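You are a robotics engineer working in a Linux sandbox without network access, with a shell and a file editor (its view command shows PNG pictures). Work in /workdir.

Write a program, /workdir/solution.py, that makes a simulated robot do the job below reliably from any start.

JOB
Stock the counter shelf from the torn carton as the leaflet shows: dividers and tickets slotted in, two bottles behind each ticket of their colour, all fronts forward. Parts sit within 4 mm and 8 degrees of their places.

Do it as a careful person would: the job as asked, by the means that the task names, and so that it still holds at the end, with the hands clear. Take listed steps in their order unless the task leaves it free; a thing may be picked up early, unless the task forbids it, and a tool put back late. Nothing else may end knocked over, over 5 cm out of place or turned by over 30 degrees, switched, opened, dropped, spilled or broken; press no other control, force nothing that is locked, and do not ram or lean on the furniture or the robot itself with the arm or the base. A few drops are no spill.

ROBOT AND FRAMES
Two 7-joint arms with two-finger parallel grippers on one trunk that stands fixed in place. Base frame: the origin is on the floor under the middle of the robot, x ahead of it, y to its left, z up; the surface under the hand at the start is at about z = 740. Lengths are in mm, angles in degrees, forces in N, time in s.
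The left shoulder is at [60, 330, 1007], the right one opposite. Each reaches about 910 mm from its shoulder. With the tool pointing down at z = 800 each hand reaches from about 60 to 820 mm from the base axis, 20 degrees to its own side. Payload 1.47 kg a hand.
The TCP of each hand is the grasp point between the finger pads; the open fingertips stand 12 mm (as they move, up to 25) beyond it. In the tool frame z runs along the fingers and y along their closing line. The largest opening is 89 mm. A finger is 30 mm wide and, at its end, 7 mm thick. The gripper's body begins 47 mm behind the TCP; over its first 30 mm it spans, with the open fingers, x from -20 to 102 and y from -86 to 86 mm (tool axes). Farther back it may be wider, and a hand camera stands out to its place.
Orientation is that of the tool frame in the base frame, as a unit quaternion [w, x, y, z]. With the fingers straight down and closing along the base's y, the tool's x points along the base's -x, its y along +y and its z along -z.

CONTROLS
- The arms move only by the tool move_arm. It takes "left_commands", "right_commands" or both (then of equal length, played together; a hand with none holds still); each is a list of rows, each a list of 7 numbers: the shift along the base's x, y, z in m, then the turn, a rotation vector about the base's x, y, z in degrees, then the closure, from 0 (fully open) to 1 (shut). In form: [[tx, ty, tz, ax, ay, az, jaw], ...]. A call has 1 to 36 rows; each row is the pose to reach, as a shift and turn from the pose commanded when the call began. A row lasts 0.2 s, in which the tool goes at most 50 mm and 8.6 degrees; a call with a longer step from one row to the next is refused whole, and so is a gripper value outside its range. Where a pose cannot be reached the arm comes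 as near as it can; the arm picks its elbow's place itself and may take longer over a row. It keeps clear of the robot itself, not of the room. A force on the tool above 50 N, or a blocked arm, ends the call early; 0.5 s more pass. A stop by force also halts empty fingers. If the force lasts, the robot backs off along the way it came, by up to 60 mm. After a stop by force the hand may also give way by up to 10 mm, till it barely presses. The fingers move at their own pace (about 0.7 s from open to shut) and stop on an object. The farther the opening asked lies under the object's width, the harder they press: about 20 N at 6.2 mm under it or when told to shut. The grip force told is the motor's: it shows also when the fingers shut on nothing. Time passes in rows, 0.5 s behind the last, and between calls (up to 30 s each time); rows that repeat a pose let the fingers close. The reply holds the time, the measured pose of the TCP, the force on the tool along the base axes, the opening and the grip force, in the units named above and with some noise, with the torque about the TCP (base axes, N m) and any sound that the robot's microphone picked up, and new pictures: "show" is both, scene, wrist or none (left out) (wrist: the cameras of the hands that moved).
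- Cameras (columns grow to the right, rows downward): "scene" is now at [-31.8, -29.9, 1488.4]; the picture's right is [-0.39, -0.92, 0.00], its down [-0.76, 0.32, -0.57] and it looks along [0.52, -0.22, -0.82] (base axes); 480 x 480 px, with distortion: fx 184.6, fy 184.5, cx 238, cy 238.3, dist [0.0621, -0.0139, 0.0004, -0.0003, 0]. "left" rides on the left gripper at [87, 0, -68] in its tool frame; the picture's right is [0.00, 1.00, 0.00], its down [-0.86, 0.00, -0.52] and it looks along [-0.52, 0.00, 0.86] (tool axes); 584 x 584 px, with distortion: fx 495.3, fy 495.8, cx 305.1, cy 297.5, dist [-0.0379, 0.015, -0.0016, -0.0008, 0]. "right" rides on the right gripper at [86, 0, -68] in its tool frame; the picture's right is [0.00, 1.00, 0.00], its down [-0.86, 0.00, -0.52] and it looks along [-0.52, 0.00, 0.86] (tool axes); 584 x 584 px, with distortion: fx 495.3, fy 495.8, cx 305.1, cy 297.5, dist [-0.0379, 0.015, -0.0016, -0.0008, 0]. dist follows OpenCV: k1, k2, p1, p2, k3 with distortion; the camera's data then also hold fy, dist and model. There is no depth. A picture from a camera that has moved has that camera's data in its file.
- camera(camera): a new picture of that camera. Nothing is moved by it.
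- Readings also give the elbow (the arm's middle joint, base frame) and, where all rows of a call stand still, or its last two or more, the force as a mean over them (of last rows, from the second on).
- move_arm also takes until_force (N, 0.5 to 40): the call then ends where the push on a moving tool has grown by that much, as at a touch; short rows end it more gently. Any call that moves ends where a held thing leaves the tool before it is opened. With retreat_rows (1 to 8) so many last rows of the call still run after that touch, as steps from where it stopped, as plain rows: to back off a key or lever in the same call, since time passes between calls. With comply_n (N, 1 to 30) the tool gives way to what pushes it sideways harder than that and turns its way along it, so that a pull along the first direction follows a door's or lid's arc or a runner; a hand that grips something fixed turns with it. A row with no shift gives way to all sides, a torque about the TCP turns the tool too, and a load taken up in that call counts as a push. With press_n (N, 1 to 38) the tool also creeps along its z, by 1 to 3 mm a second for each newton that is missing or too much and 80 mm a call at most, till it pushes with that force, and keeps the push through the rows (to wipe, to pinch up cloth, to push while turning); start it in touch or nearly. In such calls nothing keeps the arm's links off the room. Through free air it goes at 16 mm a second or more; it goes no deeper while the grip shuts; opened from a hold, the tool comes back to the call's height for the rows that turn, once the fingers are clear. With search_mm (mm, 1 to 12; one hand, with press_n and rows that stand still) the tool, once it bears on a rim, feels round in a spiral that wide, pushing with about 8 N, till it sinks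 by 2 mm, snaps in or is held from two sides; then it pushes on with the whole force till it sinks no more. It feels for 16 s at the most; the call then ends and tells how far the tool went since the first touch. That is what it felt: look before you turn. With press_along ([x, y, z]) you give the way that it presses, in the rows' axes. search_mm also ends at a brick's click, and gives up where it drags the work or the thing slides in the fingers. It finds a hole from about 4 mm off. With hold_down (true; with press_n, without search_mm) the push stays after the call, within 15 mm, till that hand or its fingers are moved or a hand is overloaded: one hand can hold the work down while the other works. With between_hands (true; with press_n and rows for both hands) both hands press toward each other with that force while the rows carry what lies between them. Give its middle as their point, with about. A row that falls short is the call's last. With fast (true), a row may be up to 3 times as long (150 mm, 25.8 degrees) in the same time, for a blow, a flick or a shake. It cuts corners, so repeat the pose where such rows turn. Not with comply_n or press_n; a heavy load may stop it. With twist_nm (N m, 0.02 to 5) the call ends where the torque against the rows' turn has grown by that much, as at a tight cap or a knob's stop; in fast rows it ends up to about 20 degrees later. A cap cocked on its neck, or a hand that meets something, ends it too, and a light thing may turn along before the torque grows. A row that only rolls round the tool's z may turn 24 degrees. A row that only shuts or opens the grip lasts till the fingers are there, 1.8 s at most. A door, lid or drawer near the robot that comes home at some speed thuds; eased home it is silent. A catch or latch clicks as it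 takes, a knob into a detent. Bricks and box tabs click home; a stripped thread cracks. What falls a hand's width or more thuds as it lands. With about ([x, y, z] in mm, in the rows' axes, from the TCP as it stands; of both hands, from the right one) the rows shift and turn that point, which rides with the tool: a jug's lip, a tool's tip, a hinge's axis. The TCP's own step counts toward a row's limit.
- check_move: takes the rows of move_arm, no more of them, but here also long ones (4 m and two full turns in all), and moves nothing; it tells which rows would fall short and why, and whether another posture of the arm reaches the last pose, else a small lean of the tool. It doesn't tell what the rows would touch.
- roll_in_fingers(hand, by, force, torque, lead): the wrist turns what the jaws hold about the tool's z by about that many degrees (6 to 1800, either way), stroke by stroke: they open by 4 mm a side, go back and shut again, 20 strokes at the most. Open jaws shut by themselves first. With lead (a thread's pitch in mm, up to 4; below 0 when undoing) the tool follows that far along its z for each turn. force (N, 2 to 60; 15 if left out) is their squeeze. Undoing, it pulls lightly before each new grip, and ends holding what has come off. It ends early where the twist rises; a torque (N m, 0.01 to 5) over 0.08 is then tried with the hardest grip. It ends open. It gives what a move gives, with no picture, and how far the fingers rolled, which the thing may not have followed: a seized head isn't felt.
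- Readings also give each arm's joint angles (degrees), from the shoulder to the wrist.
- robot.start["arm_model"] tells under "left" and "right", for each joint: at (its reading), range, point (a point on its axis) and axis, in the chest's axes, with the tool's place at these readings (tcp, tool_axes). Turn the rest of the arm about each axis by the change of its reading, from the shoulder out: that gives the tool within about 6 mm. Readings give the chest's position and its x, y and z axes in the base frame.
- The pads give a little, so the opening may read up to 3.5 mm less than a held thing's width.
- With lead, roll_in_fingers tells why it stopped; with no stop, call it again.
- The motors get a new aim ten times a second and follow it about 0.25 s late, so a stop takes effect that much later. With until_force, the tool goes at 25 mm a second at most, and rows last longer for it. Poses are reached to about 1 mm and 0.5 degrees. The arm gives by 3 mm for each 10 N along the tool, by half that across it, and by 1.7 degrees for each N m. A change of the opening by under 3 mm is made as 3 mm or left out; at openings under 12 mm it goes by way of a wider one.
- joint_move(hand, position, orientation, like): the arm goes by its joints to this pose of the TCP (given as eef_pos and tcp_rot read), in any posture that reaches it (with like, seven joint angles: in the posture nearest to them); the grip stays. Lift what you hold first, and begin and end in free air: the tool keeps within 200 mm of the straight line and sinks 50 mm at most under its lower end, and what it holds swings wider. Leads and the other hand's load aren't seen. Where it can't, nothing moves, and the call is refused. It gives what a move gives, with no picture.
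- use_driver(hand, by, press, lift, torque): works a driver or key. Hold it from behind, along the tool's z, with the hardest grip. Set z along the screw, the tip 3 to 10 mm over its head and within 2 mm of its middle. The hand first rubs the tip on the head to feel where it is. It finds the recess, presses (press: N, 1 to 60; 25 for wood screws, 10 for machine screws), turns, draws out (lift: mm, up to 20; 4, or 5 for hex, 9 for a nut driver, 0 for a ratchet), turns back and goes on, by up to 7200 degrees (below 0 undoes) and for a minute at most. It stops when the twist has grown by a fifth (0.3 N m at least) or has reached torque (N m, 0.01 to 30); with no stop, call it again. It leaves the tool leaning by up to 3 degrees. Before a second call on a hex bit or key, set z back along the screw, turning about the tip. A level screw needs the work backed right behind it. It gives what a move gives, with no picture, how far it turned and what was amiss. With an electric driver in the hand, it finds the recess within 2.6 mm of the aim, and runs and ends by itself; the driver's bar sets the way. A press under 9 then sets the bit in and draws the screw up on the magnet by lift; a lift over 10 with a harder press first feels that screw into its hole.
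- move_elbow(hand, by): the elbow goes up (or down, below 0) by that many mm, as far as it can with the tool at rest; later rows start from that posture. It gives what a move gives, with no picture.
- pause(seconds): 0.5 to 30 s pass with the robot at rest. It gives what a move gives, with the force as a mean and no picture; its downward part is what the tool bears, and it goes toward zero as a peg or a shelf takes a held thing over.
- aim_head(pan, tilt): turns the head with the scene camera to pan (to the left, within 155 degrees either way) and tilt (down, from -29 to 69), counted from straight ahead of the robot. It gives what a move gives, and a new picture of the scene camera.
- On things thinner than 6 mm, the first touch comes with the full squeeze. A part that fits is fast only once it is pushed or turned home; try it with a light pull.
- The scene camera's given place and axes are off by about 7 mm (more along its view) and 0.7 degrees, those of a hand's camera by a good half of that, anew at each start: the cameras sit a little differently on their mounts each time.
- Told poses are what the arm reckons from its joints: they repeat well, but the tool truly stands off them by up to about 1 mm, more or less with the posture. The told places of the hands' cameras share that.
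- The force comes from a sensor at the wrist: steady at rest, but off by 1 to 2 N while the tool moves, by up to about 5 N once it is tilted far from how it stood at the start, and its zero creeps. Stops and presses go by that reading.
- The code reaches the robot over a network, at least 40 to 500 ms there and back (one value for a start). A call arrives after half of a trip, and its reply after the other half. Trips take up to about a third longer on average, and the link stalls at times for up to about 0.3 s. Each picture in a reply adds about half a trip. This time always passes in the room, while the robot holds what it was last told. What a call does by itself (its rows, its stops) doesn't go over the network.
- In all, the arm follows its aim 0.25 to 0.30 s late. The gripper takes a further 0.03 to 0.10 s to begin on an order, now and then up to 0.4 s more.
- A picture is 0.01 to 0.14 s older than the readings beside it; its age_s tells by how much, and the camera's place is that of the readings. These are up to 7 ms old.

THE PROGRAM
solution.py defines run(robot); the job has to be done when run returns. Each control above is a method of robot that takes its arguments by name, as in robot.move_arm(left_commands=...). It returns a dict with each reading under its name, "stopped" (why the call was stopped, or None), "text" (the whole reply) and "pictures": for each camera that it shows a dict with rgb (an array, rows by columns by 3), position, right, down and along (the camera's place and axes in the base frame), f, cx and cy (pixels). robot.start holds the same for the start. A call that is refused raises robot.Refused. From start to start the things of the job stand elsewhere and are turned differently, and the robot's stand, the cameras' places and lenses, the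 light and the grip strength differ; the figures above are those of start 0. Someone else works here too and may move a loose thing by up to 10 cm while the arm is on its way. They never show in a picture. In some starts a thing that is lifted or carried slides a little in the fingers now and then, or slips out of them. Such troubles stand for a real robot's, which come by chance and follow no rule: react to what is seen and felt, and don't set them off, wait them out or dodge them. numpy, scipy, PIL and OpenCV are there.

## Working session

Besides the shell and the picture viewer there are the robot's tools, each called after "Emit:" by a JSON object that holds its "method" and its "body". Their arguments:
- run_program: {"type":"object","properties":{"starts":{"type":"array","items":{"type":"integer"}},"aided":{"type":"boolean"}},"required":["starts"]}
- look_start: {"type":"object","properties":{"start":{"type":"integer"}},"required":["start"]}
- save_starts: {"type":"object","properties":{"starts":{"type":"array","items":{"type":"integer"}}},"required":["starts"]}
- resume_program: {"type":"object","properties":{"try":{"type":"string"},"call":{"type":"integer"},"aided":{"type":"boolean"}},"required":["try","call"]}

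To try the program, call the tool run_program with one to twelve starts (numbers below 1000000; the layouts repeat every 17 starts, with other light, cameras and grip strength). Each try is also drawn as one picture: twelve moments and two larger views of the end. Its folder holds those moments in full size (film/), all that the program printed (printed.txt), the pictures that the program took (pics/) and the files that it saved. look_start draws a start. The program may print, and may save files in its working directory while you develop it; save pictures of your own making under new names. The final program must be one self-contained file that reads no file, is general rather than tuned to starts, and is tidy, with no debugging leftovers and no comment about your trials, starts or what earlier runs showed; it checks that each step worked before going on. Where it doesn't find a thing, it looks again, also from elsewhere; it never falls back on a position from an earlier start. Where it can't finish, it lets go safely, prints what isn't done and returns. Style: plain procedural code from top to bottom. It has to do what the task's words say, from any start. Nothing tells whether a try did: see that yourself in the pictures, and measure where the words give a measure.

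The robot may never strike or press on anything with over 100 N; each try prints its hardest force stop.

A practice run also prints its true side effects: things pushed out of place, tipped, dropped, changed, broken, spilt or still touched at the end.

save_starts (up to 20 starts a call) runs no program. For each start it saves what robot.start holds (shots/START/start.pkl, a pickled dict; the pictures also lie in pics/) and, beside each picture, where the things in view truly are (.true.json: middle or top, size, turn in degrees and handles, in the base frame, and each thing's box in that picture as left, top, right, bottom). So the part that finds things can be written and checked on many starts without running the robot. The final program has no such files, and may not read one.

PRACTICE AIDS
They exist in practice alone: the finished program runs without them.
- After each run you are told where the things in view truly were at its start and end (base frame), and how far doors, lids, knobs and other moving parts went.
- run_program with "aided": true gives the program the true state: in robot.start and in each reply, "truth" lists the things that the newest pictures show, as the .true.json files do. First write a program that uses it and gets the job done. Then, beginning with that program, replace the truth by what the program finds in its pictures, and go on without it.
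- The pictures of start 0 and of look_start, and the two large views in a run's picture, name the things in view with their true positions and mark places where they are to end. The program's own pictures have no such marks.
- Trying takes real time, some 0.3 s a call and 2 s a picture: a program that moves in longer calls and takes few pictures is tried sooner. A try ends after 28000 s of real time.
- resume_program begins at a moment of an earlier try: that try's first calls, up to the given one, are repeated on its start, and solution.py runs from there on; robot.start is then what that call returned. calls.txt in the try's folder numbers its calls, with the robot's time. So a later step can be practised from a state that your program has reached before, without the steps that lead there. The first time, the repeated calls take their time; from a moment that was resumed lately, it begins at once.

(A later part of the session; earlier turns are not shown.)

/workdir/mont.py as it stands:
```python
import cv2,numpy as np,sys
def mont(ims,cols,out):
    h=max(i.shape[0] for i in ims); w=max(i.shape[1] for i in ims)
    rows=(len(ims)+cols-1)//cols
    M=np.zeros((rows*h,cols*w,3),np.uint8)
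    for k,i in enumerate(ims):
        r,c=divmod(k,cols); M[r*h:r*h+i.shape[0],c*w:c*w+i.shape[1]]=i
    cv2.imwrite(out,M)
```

View /workdir/v/a.png

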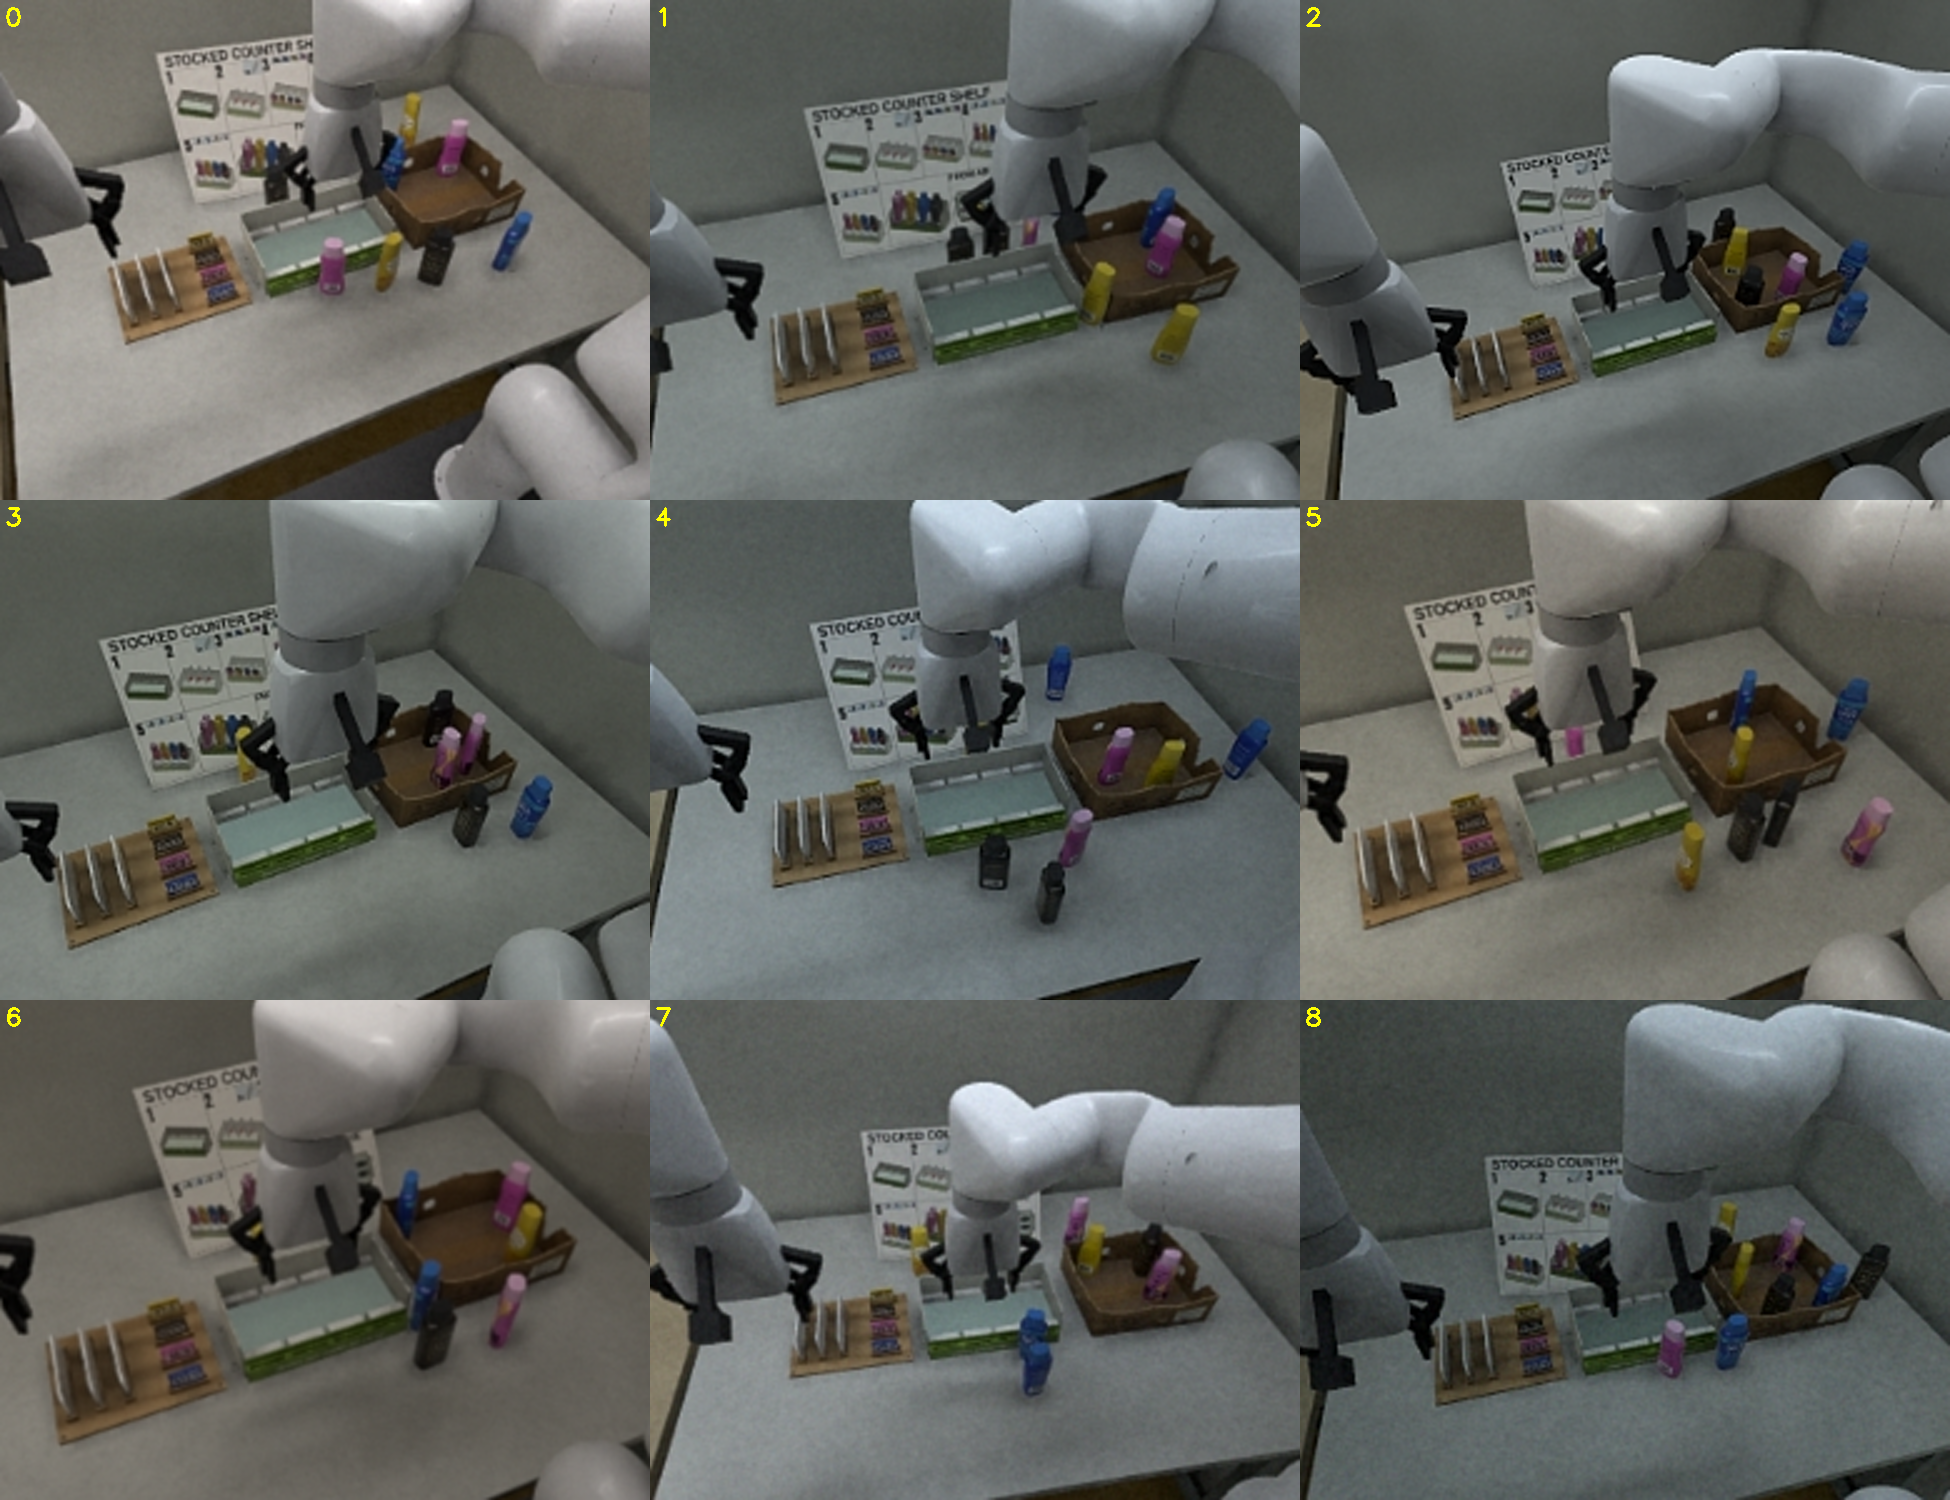

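View /workdir/v/b.png

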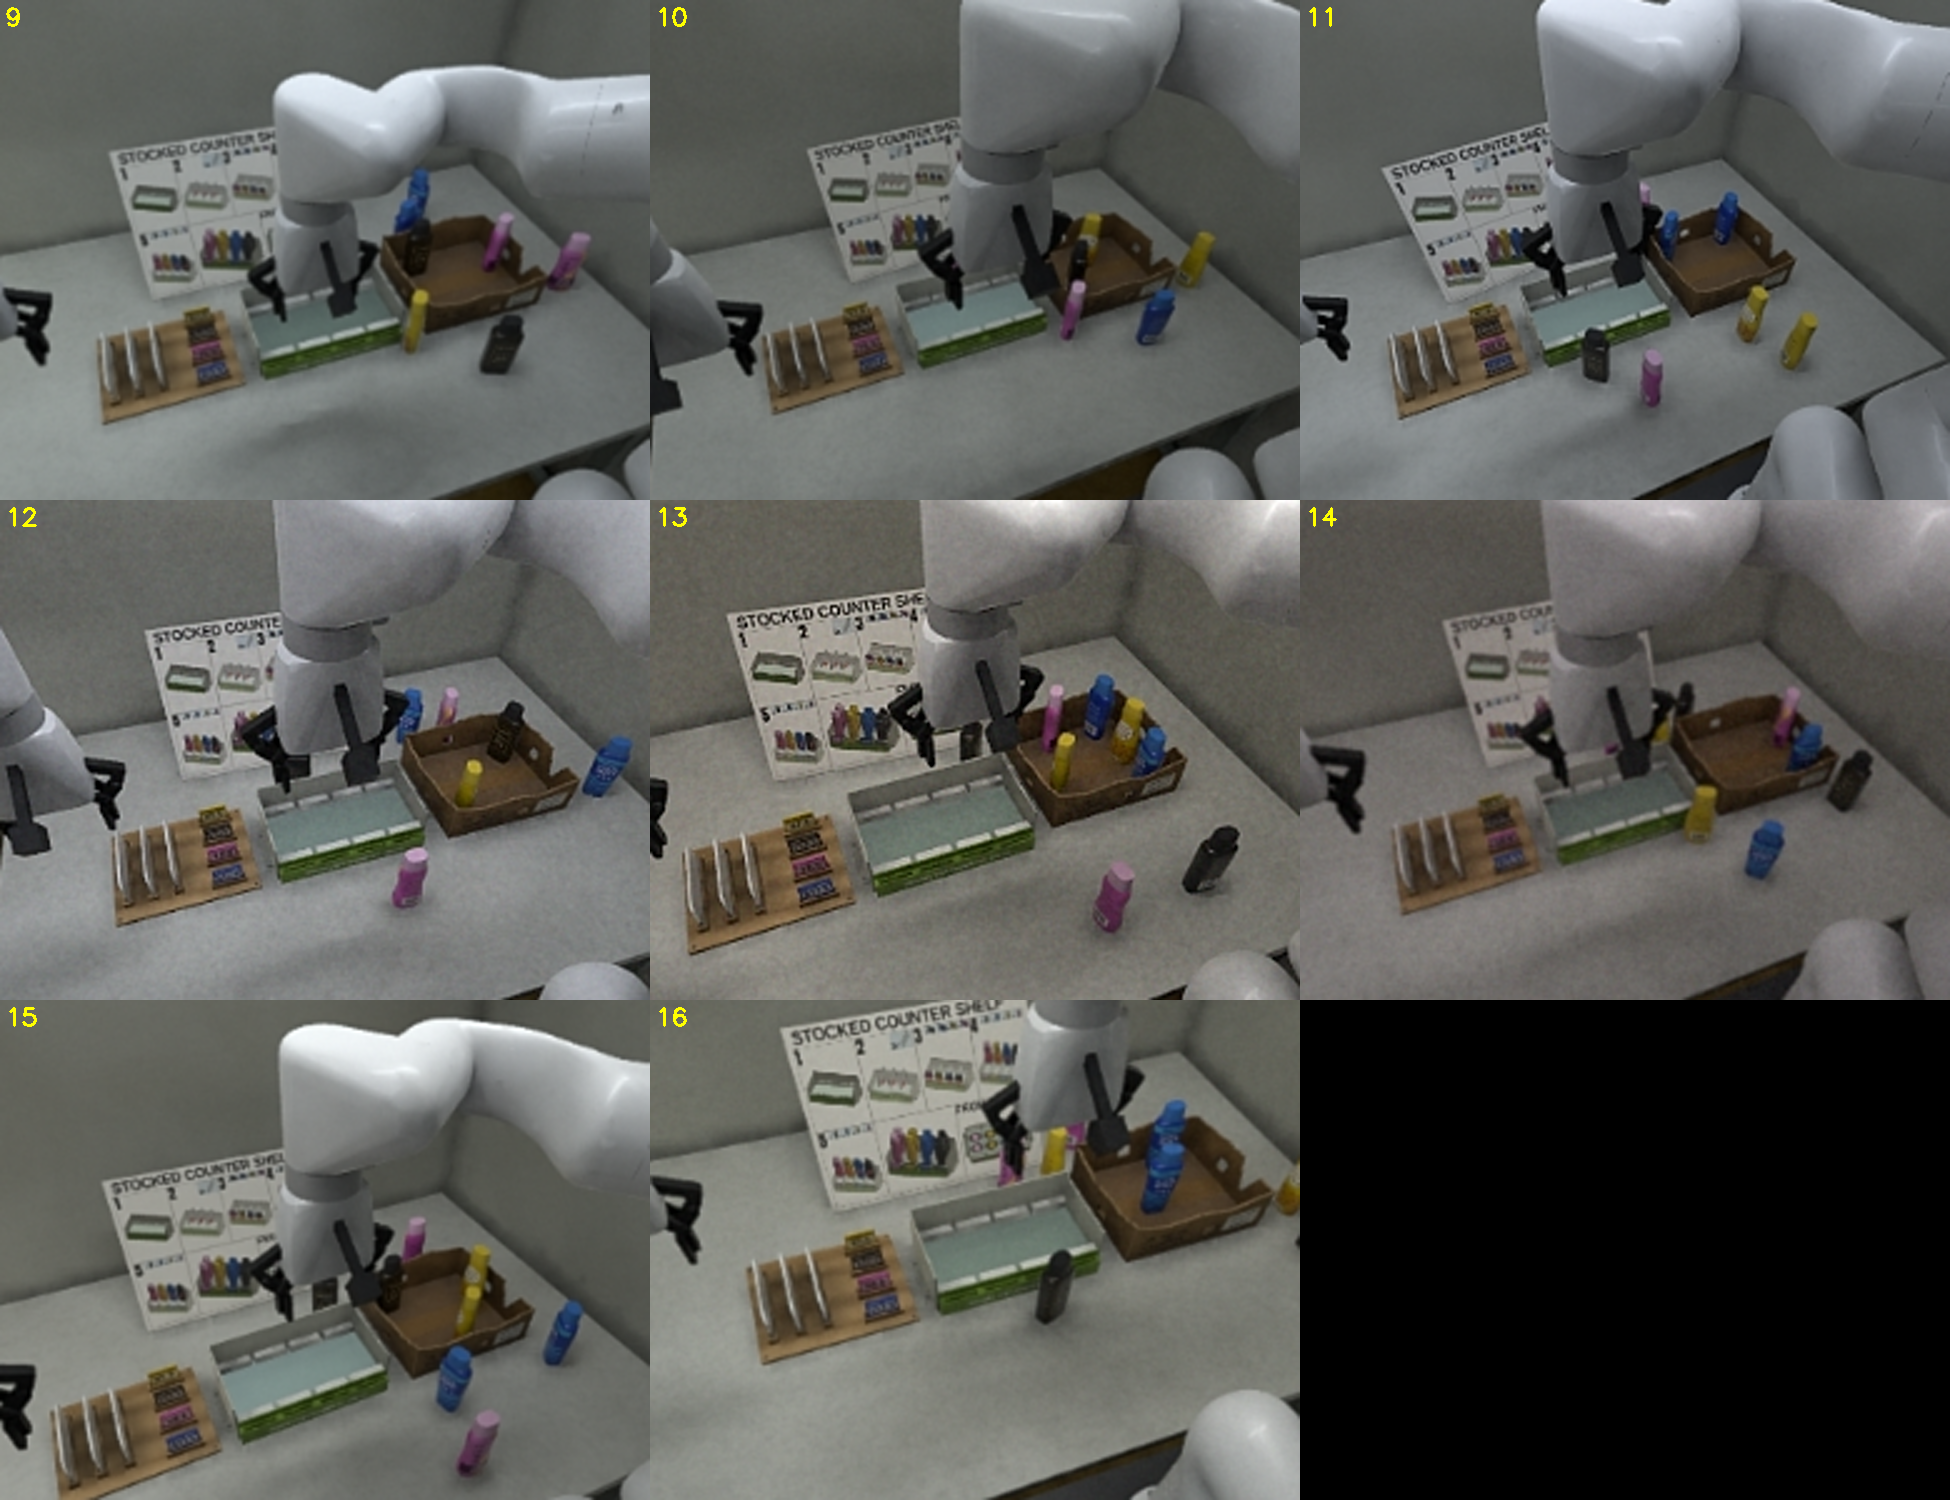

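```bash
cd /workdir; cat > base.py <<'E'
import numpy as np, cv2, pickle, json
from scipy.spatial.transform import Rotation as Rot
DOWN = np.diag([-1.0, 1.0, -1.0])
def rz(a): return Rot.from_euler('z', a, degrees=True).as_matrix()
def ry(a): return Rot.from_euler('y', a, degrees=True).as_matrix()
def rx(a): return Rot.from_euler('x', a, degrees=True).as_matrix()
S = {}
def pose(hand):
    r = S['last']; q = r[hand + '_tcp_rot']
    return np.array(r[hand + '_eef_pos'], float), Rot.from_quat([q[1], q[2], q[3], q[0]]).as_matrix()
def go(robot, hand, p, R, jaw=0.0, step=40, **kw):
    p0, R0 = pose(hand)
    d = np.array(p, float) - p0
    w = Rot.from_matrix(R @ R0.T).as_rotvec(degrees=True)
    n = int(max(1, np.ceil(np.linalg.norm(d) / step), np.ceil(np.linalg.norm(w) / 8)))
    rows = [[*(d * k / n / 1000), *(w * k / n), jaw] for k in range(1, n + 1)]
    rows += [rows[-1]]
    r = robot.move_arm(**{hand + '_commands': [[float(x) for x in a] for a in rows]}, **kw)
    S['last'] = r
    p1, R1 = pose(hand)
    print('go', hand, np.round(p, 1), 'err', np.round(p1 - p, 1), np.round(Rot.from_matrix(R1 @ R.T).as_rotvec(degrees=True), 2), r['stopped'], r[hand + '_joint angles'], r['time_s'])
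    return r
E
cat base.py > solution.py; cat >> solution.py <<'E'
def run(robot):
    S['last'] = robot.start
    r = go(robot, 'right', [468, -270, 1100], DOWN, show='wrist')
    print(r['text']); print(r.keys())
    go(robot, 'right', [620, -270, 1020], ry(-45) @ DOWN, show='wrist')
    go(robot, 'right', [700, -200, 1000], ry(-40) @ DOWN, show='wrist')
    go(robot, 'right', [700, -330, 1000], ry(-40) @ DOWN, show='wrist')
    go(robot, 'right', [740, -330, 940], ry(-35) @ DOWN, show='wrist')
    go(robot, 'right', [740, -200, 940], ry(-35) @ DOWN, show='wrist')
    go(robot, 'right', [560, -270, 1000], DOWN, show='wrist')
    go(robot, 'right', [590, -200, 900], DOWN, show='wrist')
    go(robot, 'right', [590, -330, 920], DOWN, show='wrist')
    go(robot, 'right', [590, -550, 1050], DOWN, show='wrist')
    go(robot, 'left', [560, 60, 900], DOWN, show='wrist')
    go(robot, 'left', [560, -70, 860], DOWN, show='wrist')
    go(robot, 'left', [630, 150, 880], rz(-90)@DOWN, show='wrist')
    go(robot, 'left', [630, 60, 860], rz(-90)@DOWN, show='wrist')
    go(robot, 'left', [630, -50, 860], rz(-90)@DOWN, show='wrist')
    go(robot, 'left', [630, -200, 900], rz(-90)@DOWN, show='wrist')
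E
```

```text
(no output)
```

Emit:
{"method": "run_program", "body": {"starts": [0], "aided": true}}

```text
start 0: the program ran to its end; ended at 32 s after 16 calls; force stops 0; side effects: none; picture: runs/003_start0/film.png
truly, at the start (base frame, mm): shelf divider middle [635.0, 100.0, 777.0], turned -90.0 degrees; shelf divider middle [635.0, 58.0, 777.0], turned -90.0 degrees; shelf divider middle [635.0, 16.0, 777.0], turned -90.0 degrees; shelf ticket middle [610.0, -72.0, 769.0], turned -90.0 degrees; travel shampoo middle [506.0, -285.0, 807.0], turned 62.0 degrees; travel shampoo middle [727.0, -694.0, 812.0], turned 70.0 degrees; shelf ticket middle [710.0, -72.0, 769.0], turned -90.0 degrees; travel shampoo middle [865.0, -655.0, 807.0], turned -164.0 degrees; travel shampoo middle [474.0, -391.0, 807.0], turned -68.0 degrees; shelf ticket middle [560.0, -72.0, 769.0], turned -90.0 degrees; travel shampoo middle [425.0, -643.0, 807.0], turned -69.0 degrees; travel shampoo middle [731.0, -535.0, 812.0], turned -154.0 degrees; shelf ticket middle [660.0, -72.0, 769.0], turned -90.0 degrees; travel shampoo middle [749.0, -258.0, 807.0], turned -73.0 degrees; travel shampoo middle [451.0, -485.0, 807.0], turned -135.0 degrees
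truly, at the end (base frame, mm): shelf divider middle [635.0, 100.0, 777.0], turned -90.0 degrees; shelf divider middle [635.0, 58.0, 777.0], turned -90.0 degrees; shelf divider middle [635.0, 16.0, 777.0], turned -90.0 degrees; shelf ticket middle [610.0, -72.0, 769.0], turned -90.0 degrees; travel shampoo middle [506.0, -285.0, 807.0], turned 62.0 degrees; travel shampoo middle [727.0, -694.0, 812.0], turned 70.0 degrees; shelf ticket middle [710.0, -72.0, 769.0], turned -90.0 degrees; travel shampoo middle [865.0, -655.0, 807.0], turned -164.0 degrees; travel shampoo middle [474.0, -391.0, 807.0], turned -68.0 degrees; shelf ticket middle [560.0, -72.0, 769.0], turned -90.0 degrees; travel shampoo middle [425.0, -643.0, 807.0], turned -69.0 degrees; travel shampoo middle [731.0, -535.0, 812.0], turned -154.0 degrees; shelf ticket middle [660.0, -72.0, 769.0], turned -90.0 degrees; travel shampoo middle [749.0, -258.0, 807.0], turned -73.0 degrees; travel shampoo middle [451.0, -485.0, 807.0], turned -135.0 degrees; torn carton middle [651.0, -624.0, 782.0], turned -90.0 degrees
 tool's z of: [340.0, -60.0]
chest position: [-0.0, 0.0, 1006.9]
chest axes: [[1.0, 0.0, 0.0], [0.0, 1.0, -0.0001], [0.0, 0.0001, 1.0]]
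head pan, tilt: [-23.1, 55.4]
dict_keys(['stopped', 'text', 'time_s', 'left_eef_pos', 'left_tcp_rot', 'left_wrist_force', 'left_ft_torque', 'left_gripper_width', 'left_grasp_force', 'left_joint angles', 'left_elbow', 'right_eef_pos', 'right_tcp_rot', 'right_wrist_force', 'right_ft_torque', 'right_gripper_width', 'right_grasp_force', 'right_joint angles', 'right_elbow', "right joints allow a turn about the tool's z of", 'chest position', 'chest axes', 'head pan, tilt', 'truth', 'pictures'])
go right [ 620 -270 1020] err [ 0.  -0.6  0.2] [ 0.19  0.23 -0.17] None [86.1, -24.7, -76.9, 128.7, -72.7, 25.1, -119.5] 3.7
go right [ 700 -200 1000] err [-0.2  0.8 -0.3] [-0.2  -0.35  0.54] None [132.1, -30.8, -110.1, 107.5, -70.0, 35.9, -121.0] 5.5
go right [ 700 -330 1000] err [-0.3 -0.7  0.2] [ 0.01  0.12 -0.36] None [112.2, -32.8, -104.5, 111.4, -65.3, 30.1, -135.8] 7.6
go right [ 740 -330  940] err [ 0.5  0.2 -0.4] [ 0.   -0.06  0.  ] None [126.6, -43.8, -115.1, 100.7, -69.2, 35.3, -137.4] 9.2
go right [ 740 -200  940] err [0.2 0.1 0.3] [ 0.   -0.06  0.  ] None [143.6, -42.9, -118.6, 96.7, -72.4, 40.8, -124.0] 11.3
go right [ 560 -270 1000] err [-0.5  0.2  0.5] [0.   0.11 0.  ] None [114.8, -33.7, -90.5, 103.1, -34.3, 79.0, -148.4] 13.7
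go right [ 590 -200  900] err [ 0.6 -0.5 -0.9] [0.   0.34 0.  ] None [136.1, -42.6, -107.0, 102.0, -43.5, 69.9, -138.2] 15.7
go right [ 590 -330  920] err [-0.5 -0.2  0.3] [-0.23 -0.34  0.  ] None [117.2, -39.3, -102.2, 105.4, -41.4, 70.2, -152.1] 17.7
go right [ 590 -550 1050] err [-0.1 -0.2 -0.3] [ 0.11 -0.11  0.  ] None [107.9, -49.0, -92.4, 74.7, -49.5, 98.1, -175.3] 20.5
go left [560  60 900] err [ 0.  -0.1  0.3] [-0.11 -0.11  0.11] None [40.0, 22.6, -13.5, 99.1, 6.1, 58.8, -155.5] 23.3
go left [560 -70 860] err [-0.7  0.7 -1. ] [0.   0.23 0.  ] None [46.1, 39.7, -10.5, 79.1, 7.8, 62.1, -145.7] 25.3
go left [630 150 880] err [-23.3 -78.   -4.3] [-0.82 -0.   32.1 ] None [-24.2, 84.1, 101.0, 85.3, -84.8, 100.7, -175.7] 27.9
go left [630  60 860] err [-24.1  10.9  12.9] [-0.08  0.08 32.  ] None [-23.7, 84.0, 100.6, 84.9, -84.8, 100.9, -175.6] 29.0
go left [630 -50 860] err [-25.2 118.7  13.1] [-0.25  0.08 32.  ] None [-22.2, 89.3, 106.2, 84.9, -90.7, 106.1, -175.3] 30.2
go left [ 630 -200  900] err [-24.3 268.6 -27.1] [-0.08  0.08 32.1 ] None [-22.4, 88.1, 104.9, 84.6, -89.4, 104.9, -175.4] 31.4
```

```bash
cd /workdir; ls runs/003_start0 runs/003_start0/pics | head -80; head -40 runs/003_start0/printed.txt; cat runs/003_start0/calls.txt | head -30
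```

```text
runs/003_start0:
calls.txt
film
film.png
pics
printed.txt
solution.py

runs/003_start0/pics:
000_left.json
000_left.png
000_right.json
000_right.png
000_scene.json
000_scene.png
001_right.json
001_right.png
002_right.json
002_right.png
003_right.json
003_right.png
005_right.json
005_right.png
006_right.json
006_right.png
007_right.json
007_right.png
009_right.json
009_right.png
010_right.json
010_right.png
011_right.json
011_right.png
013_right.json
013_right.png
014_left.json
014_left.png
016_left.json
016_left.png
017_left.json
017_left.png
018_left.json
018_left.png
020_left.json
020_left.png
021_left.json
021_left.png
go right [ 468 -270 1100] err [-0.3  0.2  0.2] [0. 0. 0.] None [88.3, -33.4, -58.5, 106.8, -28.0, 91.9, -146.5] 1.3
time_s: 1.3
left_eef_pos: [381.2, 90.1, 1125.6]
left_tcp_rot: [0.001, -0.001, 1.0, -0.001]
left_wrist_force: [-0.1, 0.2, 0.0]
left_ft_torque: [-0.02, -0.01, -0.01]
left_gripper_width: 88.7
left_grasp_force: 0.0
left_joint angles: [48.9, -14.3, -10.2, 105.6, -2.5, 88.4, -140.8]
left_elbow: [52.0, 353.0, 1303.9]
right_eef_pos: [467.7, -269.8, 1100.2]
right_tcp_rot: [0.0, 0.0, 1.0, 0.0]
right_wrist_force: [-0.1, 0.1, 0.1]
right_ft_torque: [-0.01, -0.02, -0.01]
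right_gripper_width: 88.7
right_grasp_force: 0.1
right_joint angles: [88.3, -33.4, -58.5, 106.8, -28.0, 91.9, -146.5]
right_elbow: [101.2, -470.1, 1267.0]
right joints allow a turn about the tool's z of: [340.0, -60.0]
chest position: [-0.0, 0.0, 1006.9]
chest axes: [[1.0, 0.0, 0.0], [0.0, 1.0, -0.0001], [0.0, 0.0001, 1.0]]
head pan, tilt: [-23.1, 55.4]
dict_keys(['stopped', 'text', 'time_s', 'left_eef_pos', 'left_tcp_rot', 'left_wrist_force', 'left_ft_torque', 'left_gripper_width', 'left_grasp_force', 'left_joint angles', 'left_elbow', 'right_eef_pos', 'right_tcp_rot', 'right_wrist_force', 'right_ft_torque', 'right_gripper_width', 'right_grasp_force', 'right_joint angles', 'right_elbow', "right joints allow a turn about the tool's z of", 'chest position', 'chest axes', 'head pan, tilt', 'truth', 'pictures'])
go right [ 620 -270 1020] err [ 0.  -0.6  0.2] [ 0.19  0.23 -0.17] None [86.1, -24.7, -76.9, 128.7, -72.7, 25.1, -119.5] 3.7
go right [ 700 -200 1000] err [-0.2  0.8 -0.3] [-0.2  -0.35  0.54] None [132.1, -30.8, -110.1, 107.5, -70.0, 35.9, -121.0] 5.5
go right [ 700 -330 1000] err [-0.3 -0.7  0.2] [ 0.01  0.12 -0.36] None [112.2, -32.8, -104.5, 111.4, -65.3, 30.1, -135.8] 7.6
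go right [ 740 -330  940] err [ 0.5  0.2 -0.4] [ 0.   -0.06  0.  ] None [126.6, -43.8, -115.1, 100.7, -69.2, 35.3, -137.4] 9.2
go right [ 740 -200  940] err [0.2 0.1 0.3] [ 0.   -0.06  0.  ] None [143.6, -42.9, -118.6, 96.7, -72.4, 40.8, -124.0] 11.3
go right [ 560 -270 1000] err [-0.5  0.2  0.5] [0.   0.11 0.  ] None [114.8, -33.7, -90.5, 103.1, -34.3, 79.0, -148.4] 13.7
go right [ 590 -200  900] err [ 0.6 -0.5 -0.9] [0.   0.34 0.  ] None [136.1, -42.6, -107.0, 102.0, -43.5, 69.9, -138.2] 15.7
go right [ 590 -330  920] err [-0.5 -0.2  0.3] [-0.23 -0.34  0.  ] None [117.2, -39.3, -102.2, 105.4, -41.4, 70.2, -152.1] 17.7
go right [ 590 -550 1050] err [-0.1 -0.2 -0.3] [ 0.11 -0.11  0.  ] None [107.9, -49.0, -92.4, 74.7, -49.5, 98.1, -175.3] 20.5
go left [560  60 900] err [ 0.  -0.1  0.3] [-0.11 -0.11  0.11] None [40.0, 22.6, -13.5, 99.1, 6.1, 58.8, -155.5] 23.3
go left [560 -70 860] err [-0.7  0.7 -1. ] [0.   0.23 0.  ] None [46.1, 39.7, -10.5, 79.1, 7.8, 62.1, -145.7] 25.3
go left [630 150 880] err [-23.3 -78.   -4.3] [-0.82 -0.   32.1 ] None [-24.2, 84.1, 101.0, 85.3, -84.8, 100.7, -175.7] 27.9
go left [630  60 860] err [-24.1  10.9  12.9] [-0.08  0.08 32.  ] None [-23.7, 84.0, 100.6, 84.9, -84.8, 100.9, -175.6] 29.0
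go left [630 -50 860] err [-25.2 118.7  13.1] [-0.25  0.08 32.  ] None [-22.2, 89.3, 106.2, 84.9, -90.7, 106.1, -175.3] 30.2
go left [ 630 -200  900] err [-24.3 268.6 -27.1] [-0.08  0.08 32.1 ] None [-22.4, 88.1, 104.9, 84.6, -89.4, 104.9, -175.4] 31.4
1 1.3 s move_arm
2 3.7 s move_arm
3 5.5 s move_arm
4 7.6 s move_arm
5 9.2 s move_arm
6 11.3 s move_arm
7 13.7 s move_arm
8 15.7 s move_arm
9 17.7 s move_arm
10 20.5 s move_arm
11 23.3 s move_arm
12 25.3 s move_arm
13 27.9 s move_arm
14 29.0 s move_arm
15 30.2 s move_arm
16 31.4 s move_arm
```

View /workdir/runs/003_start0/film.png

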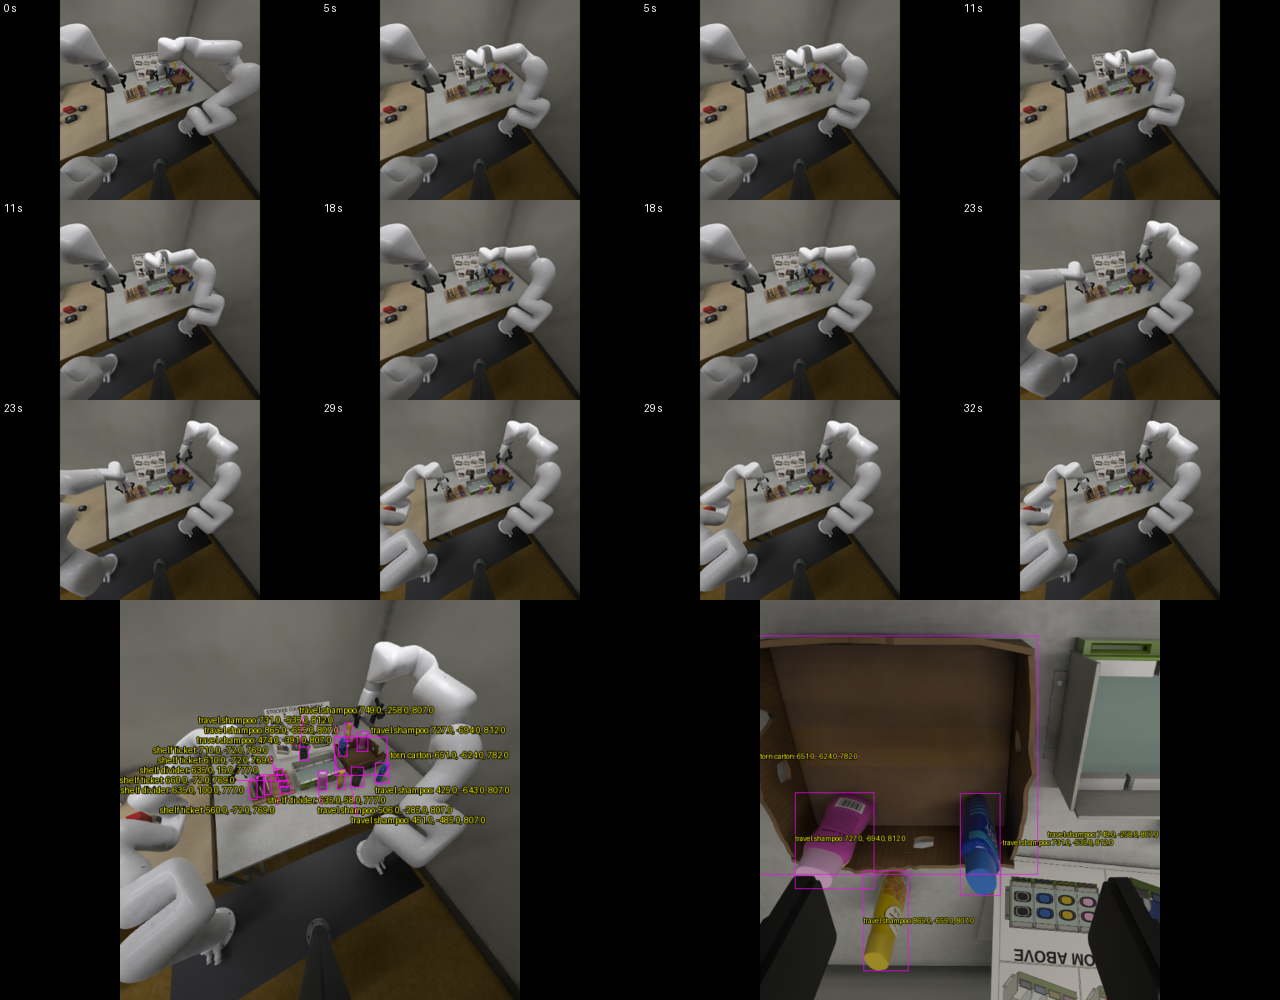

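```bash
cd /workdir; python3 - <<'E'
import cv2
from mont import mont
P='runs/003_start0/pics/'
f=lambda n,s=1.5: cv2.resize(cv2.imread(P+n+'.png')[::-1,::-1],None,fx=s,fy=s,interpolation=cv2.INTER_CUBIC)
mont([f(n) for n in ['003_right','005_right','007_right','006_right']],2,'v/a.png')
mont([f(n) for n in ['009_right','010_right','011_right','014_left']],2,'v/b.png')
mont([f(n) for n in ['016_left','017_left']],2,'v/c.png')
E
```

```text
(no output)
```

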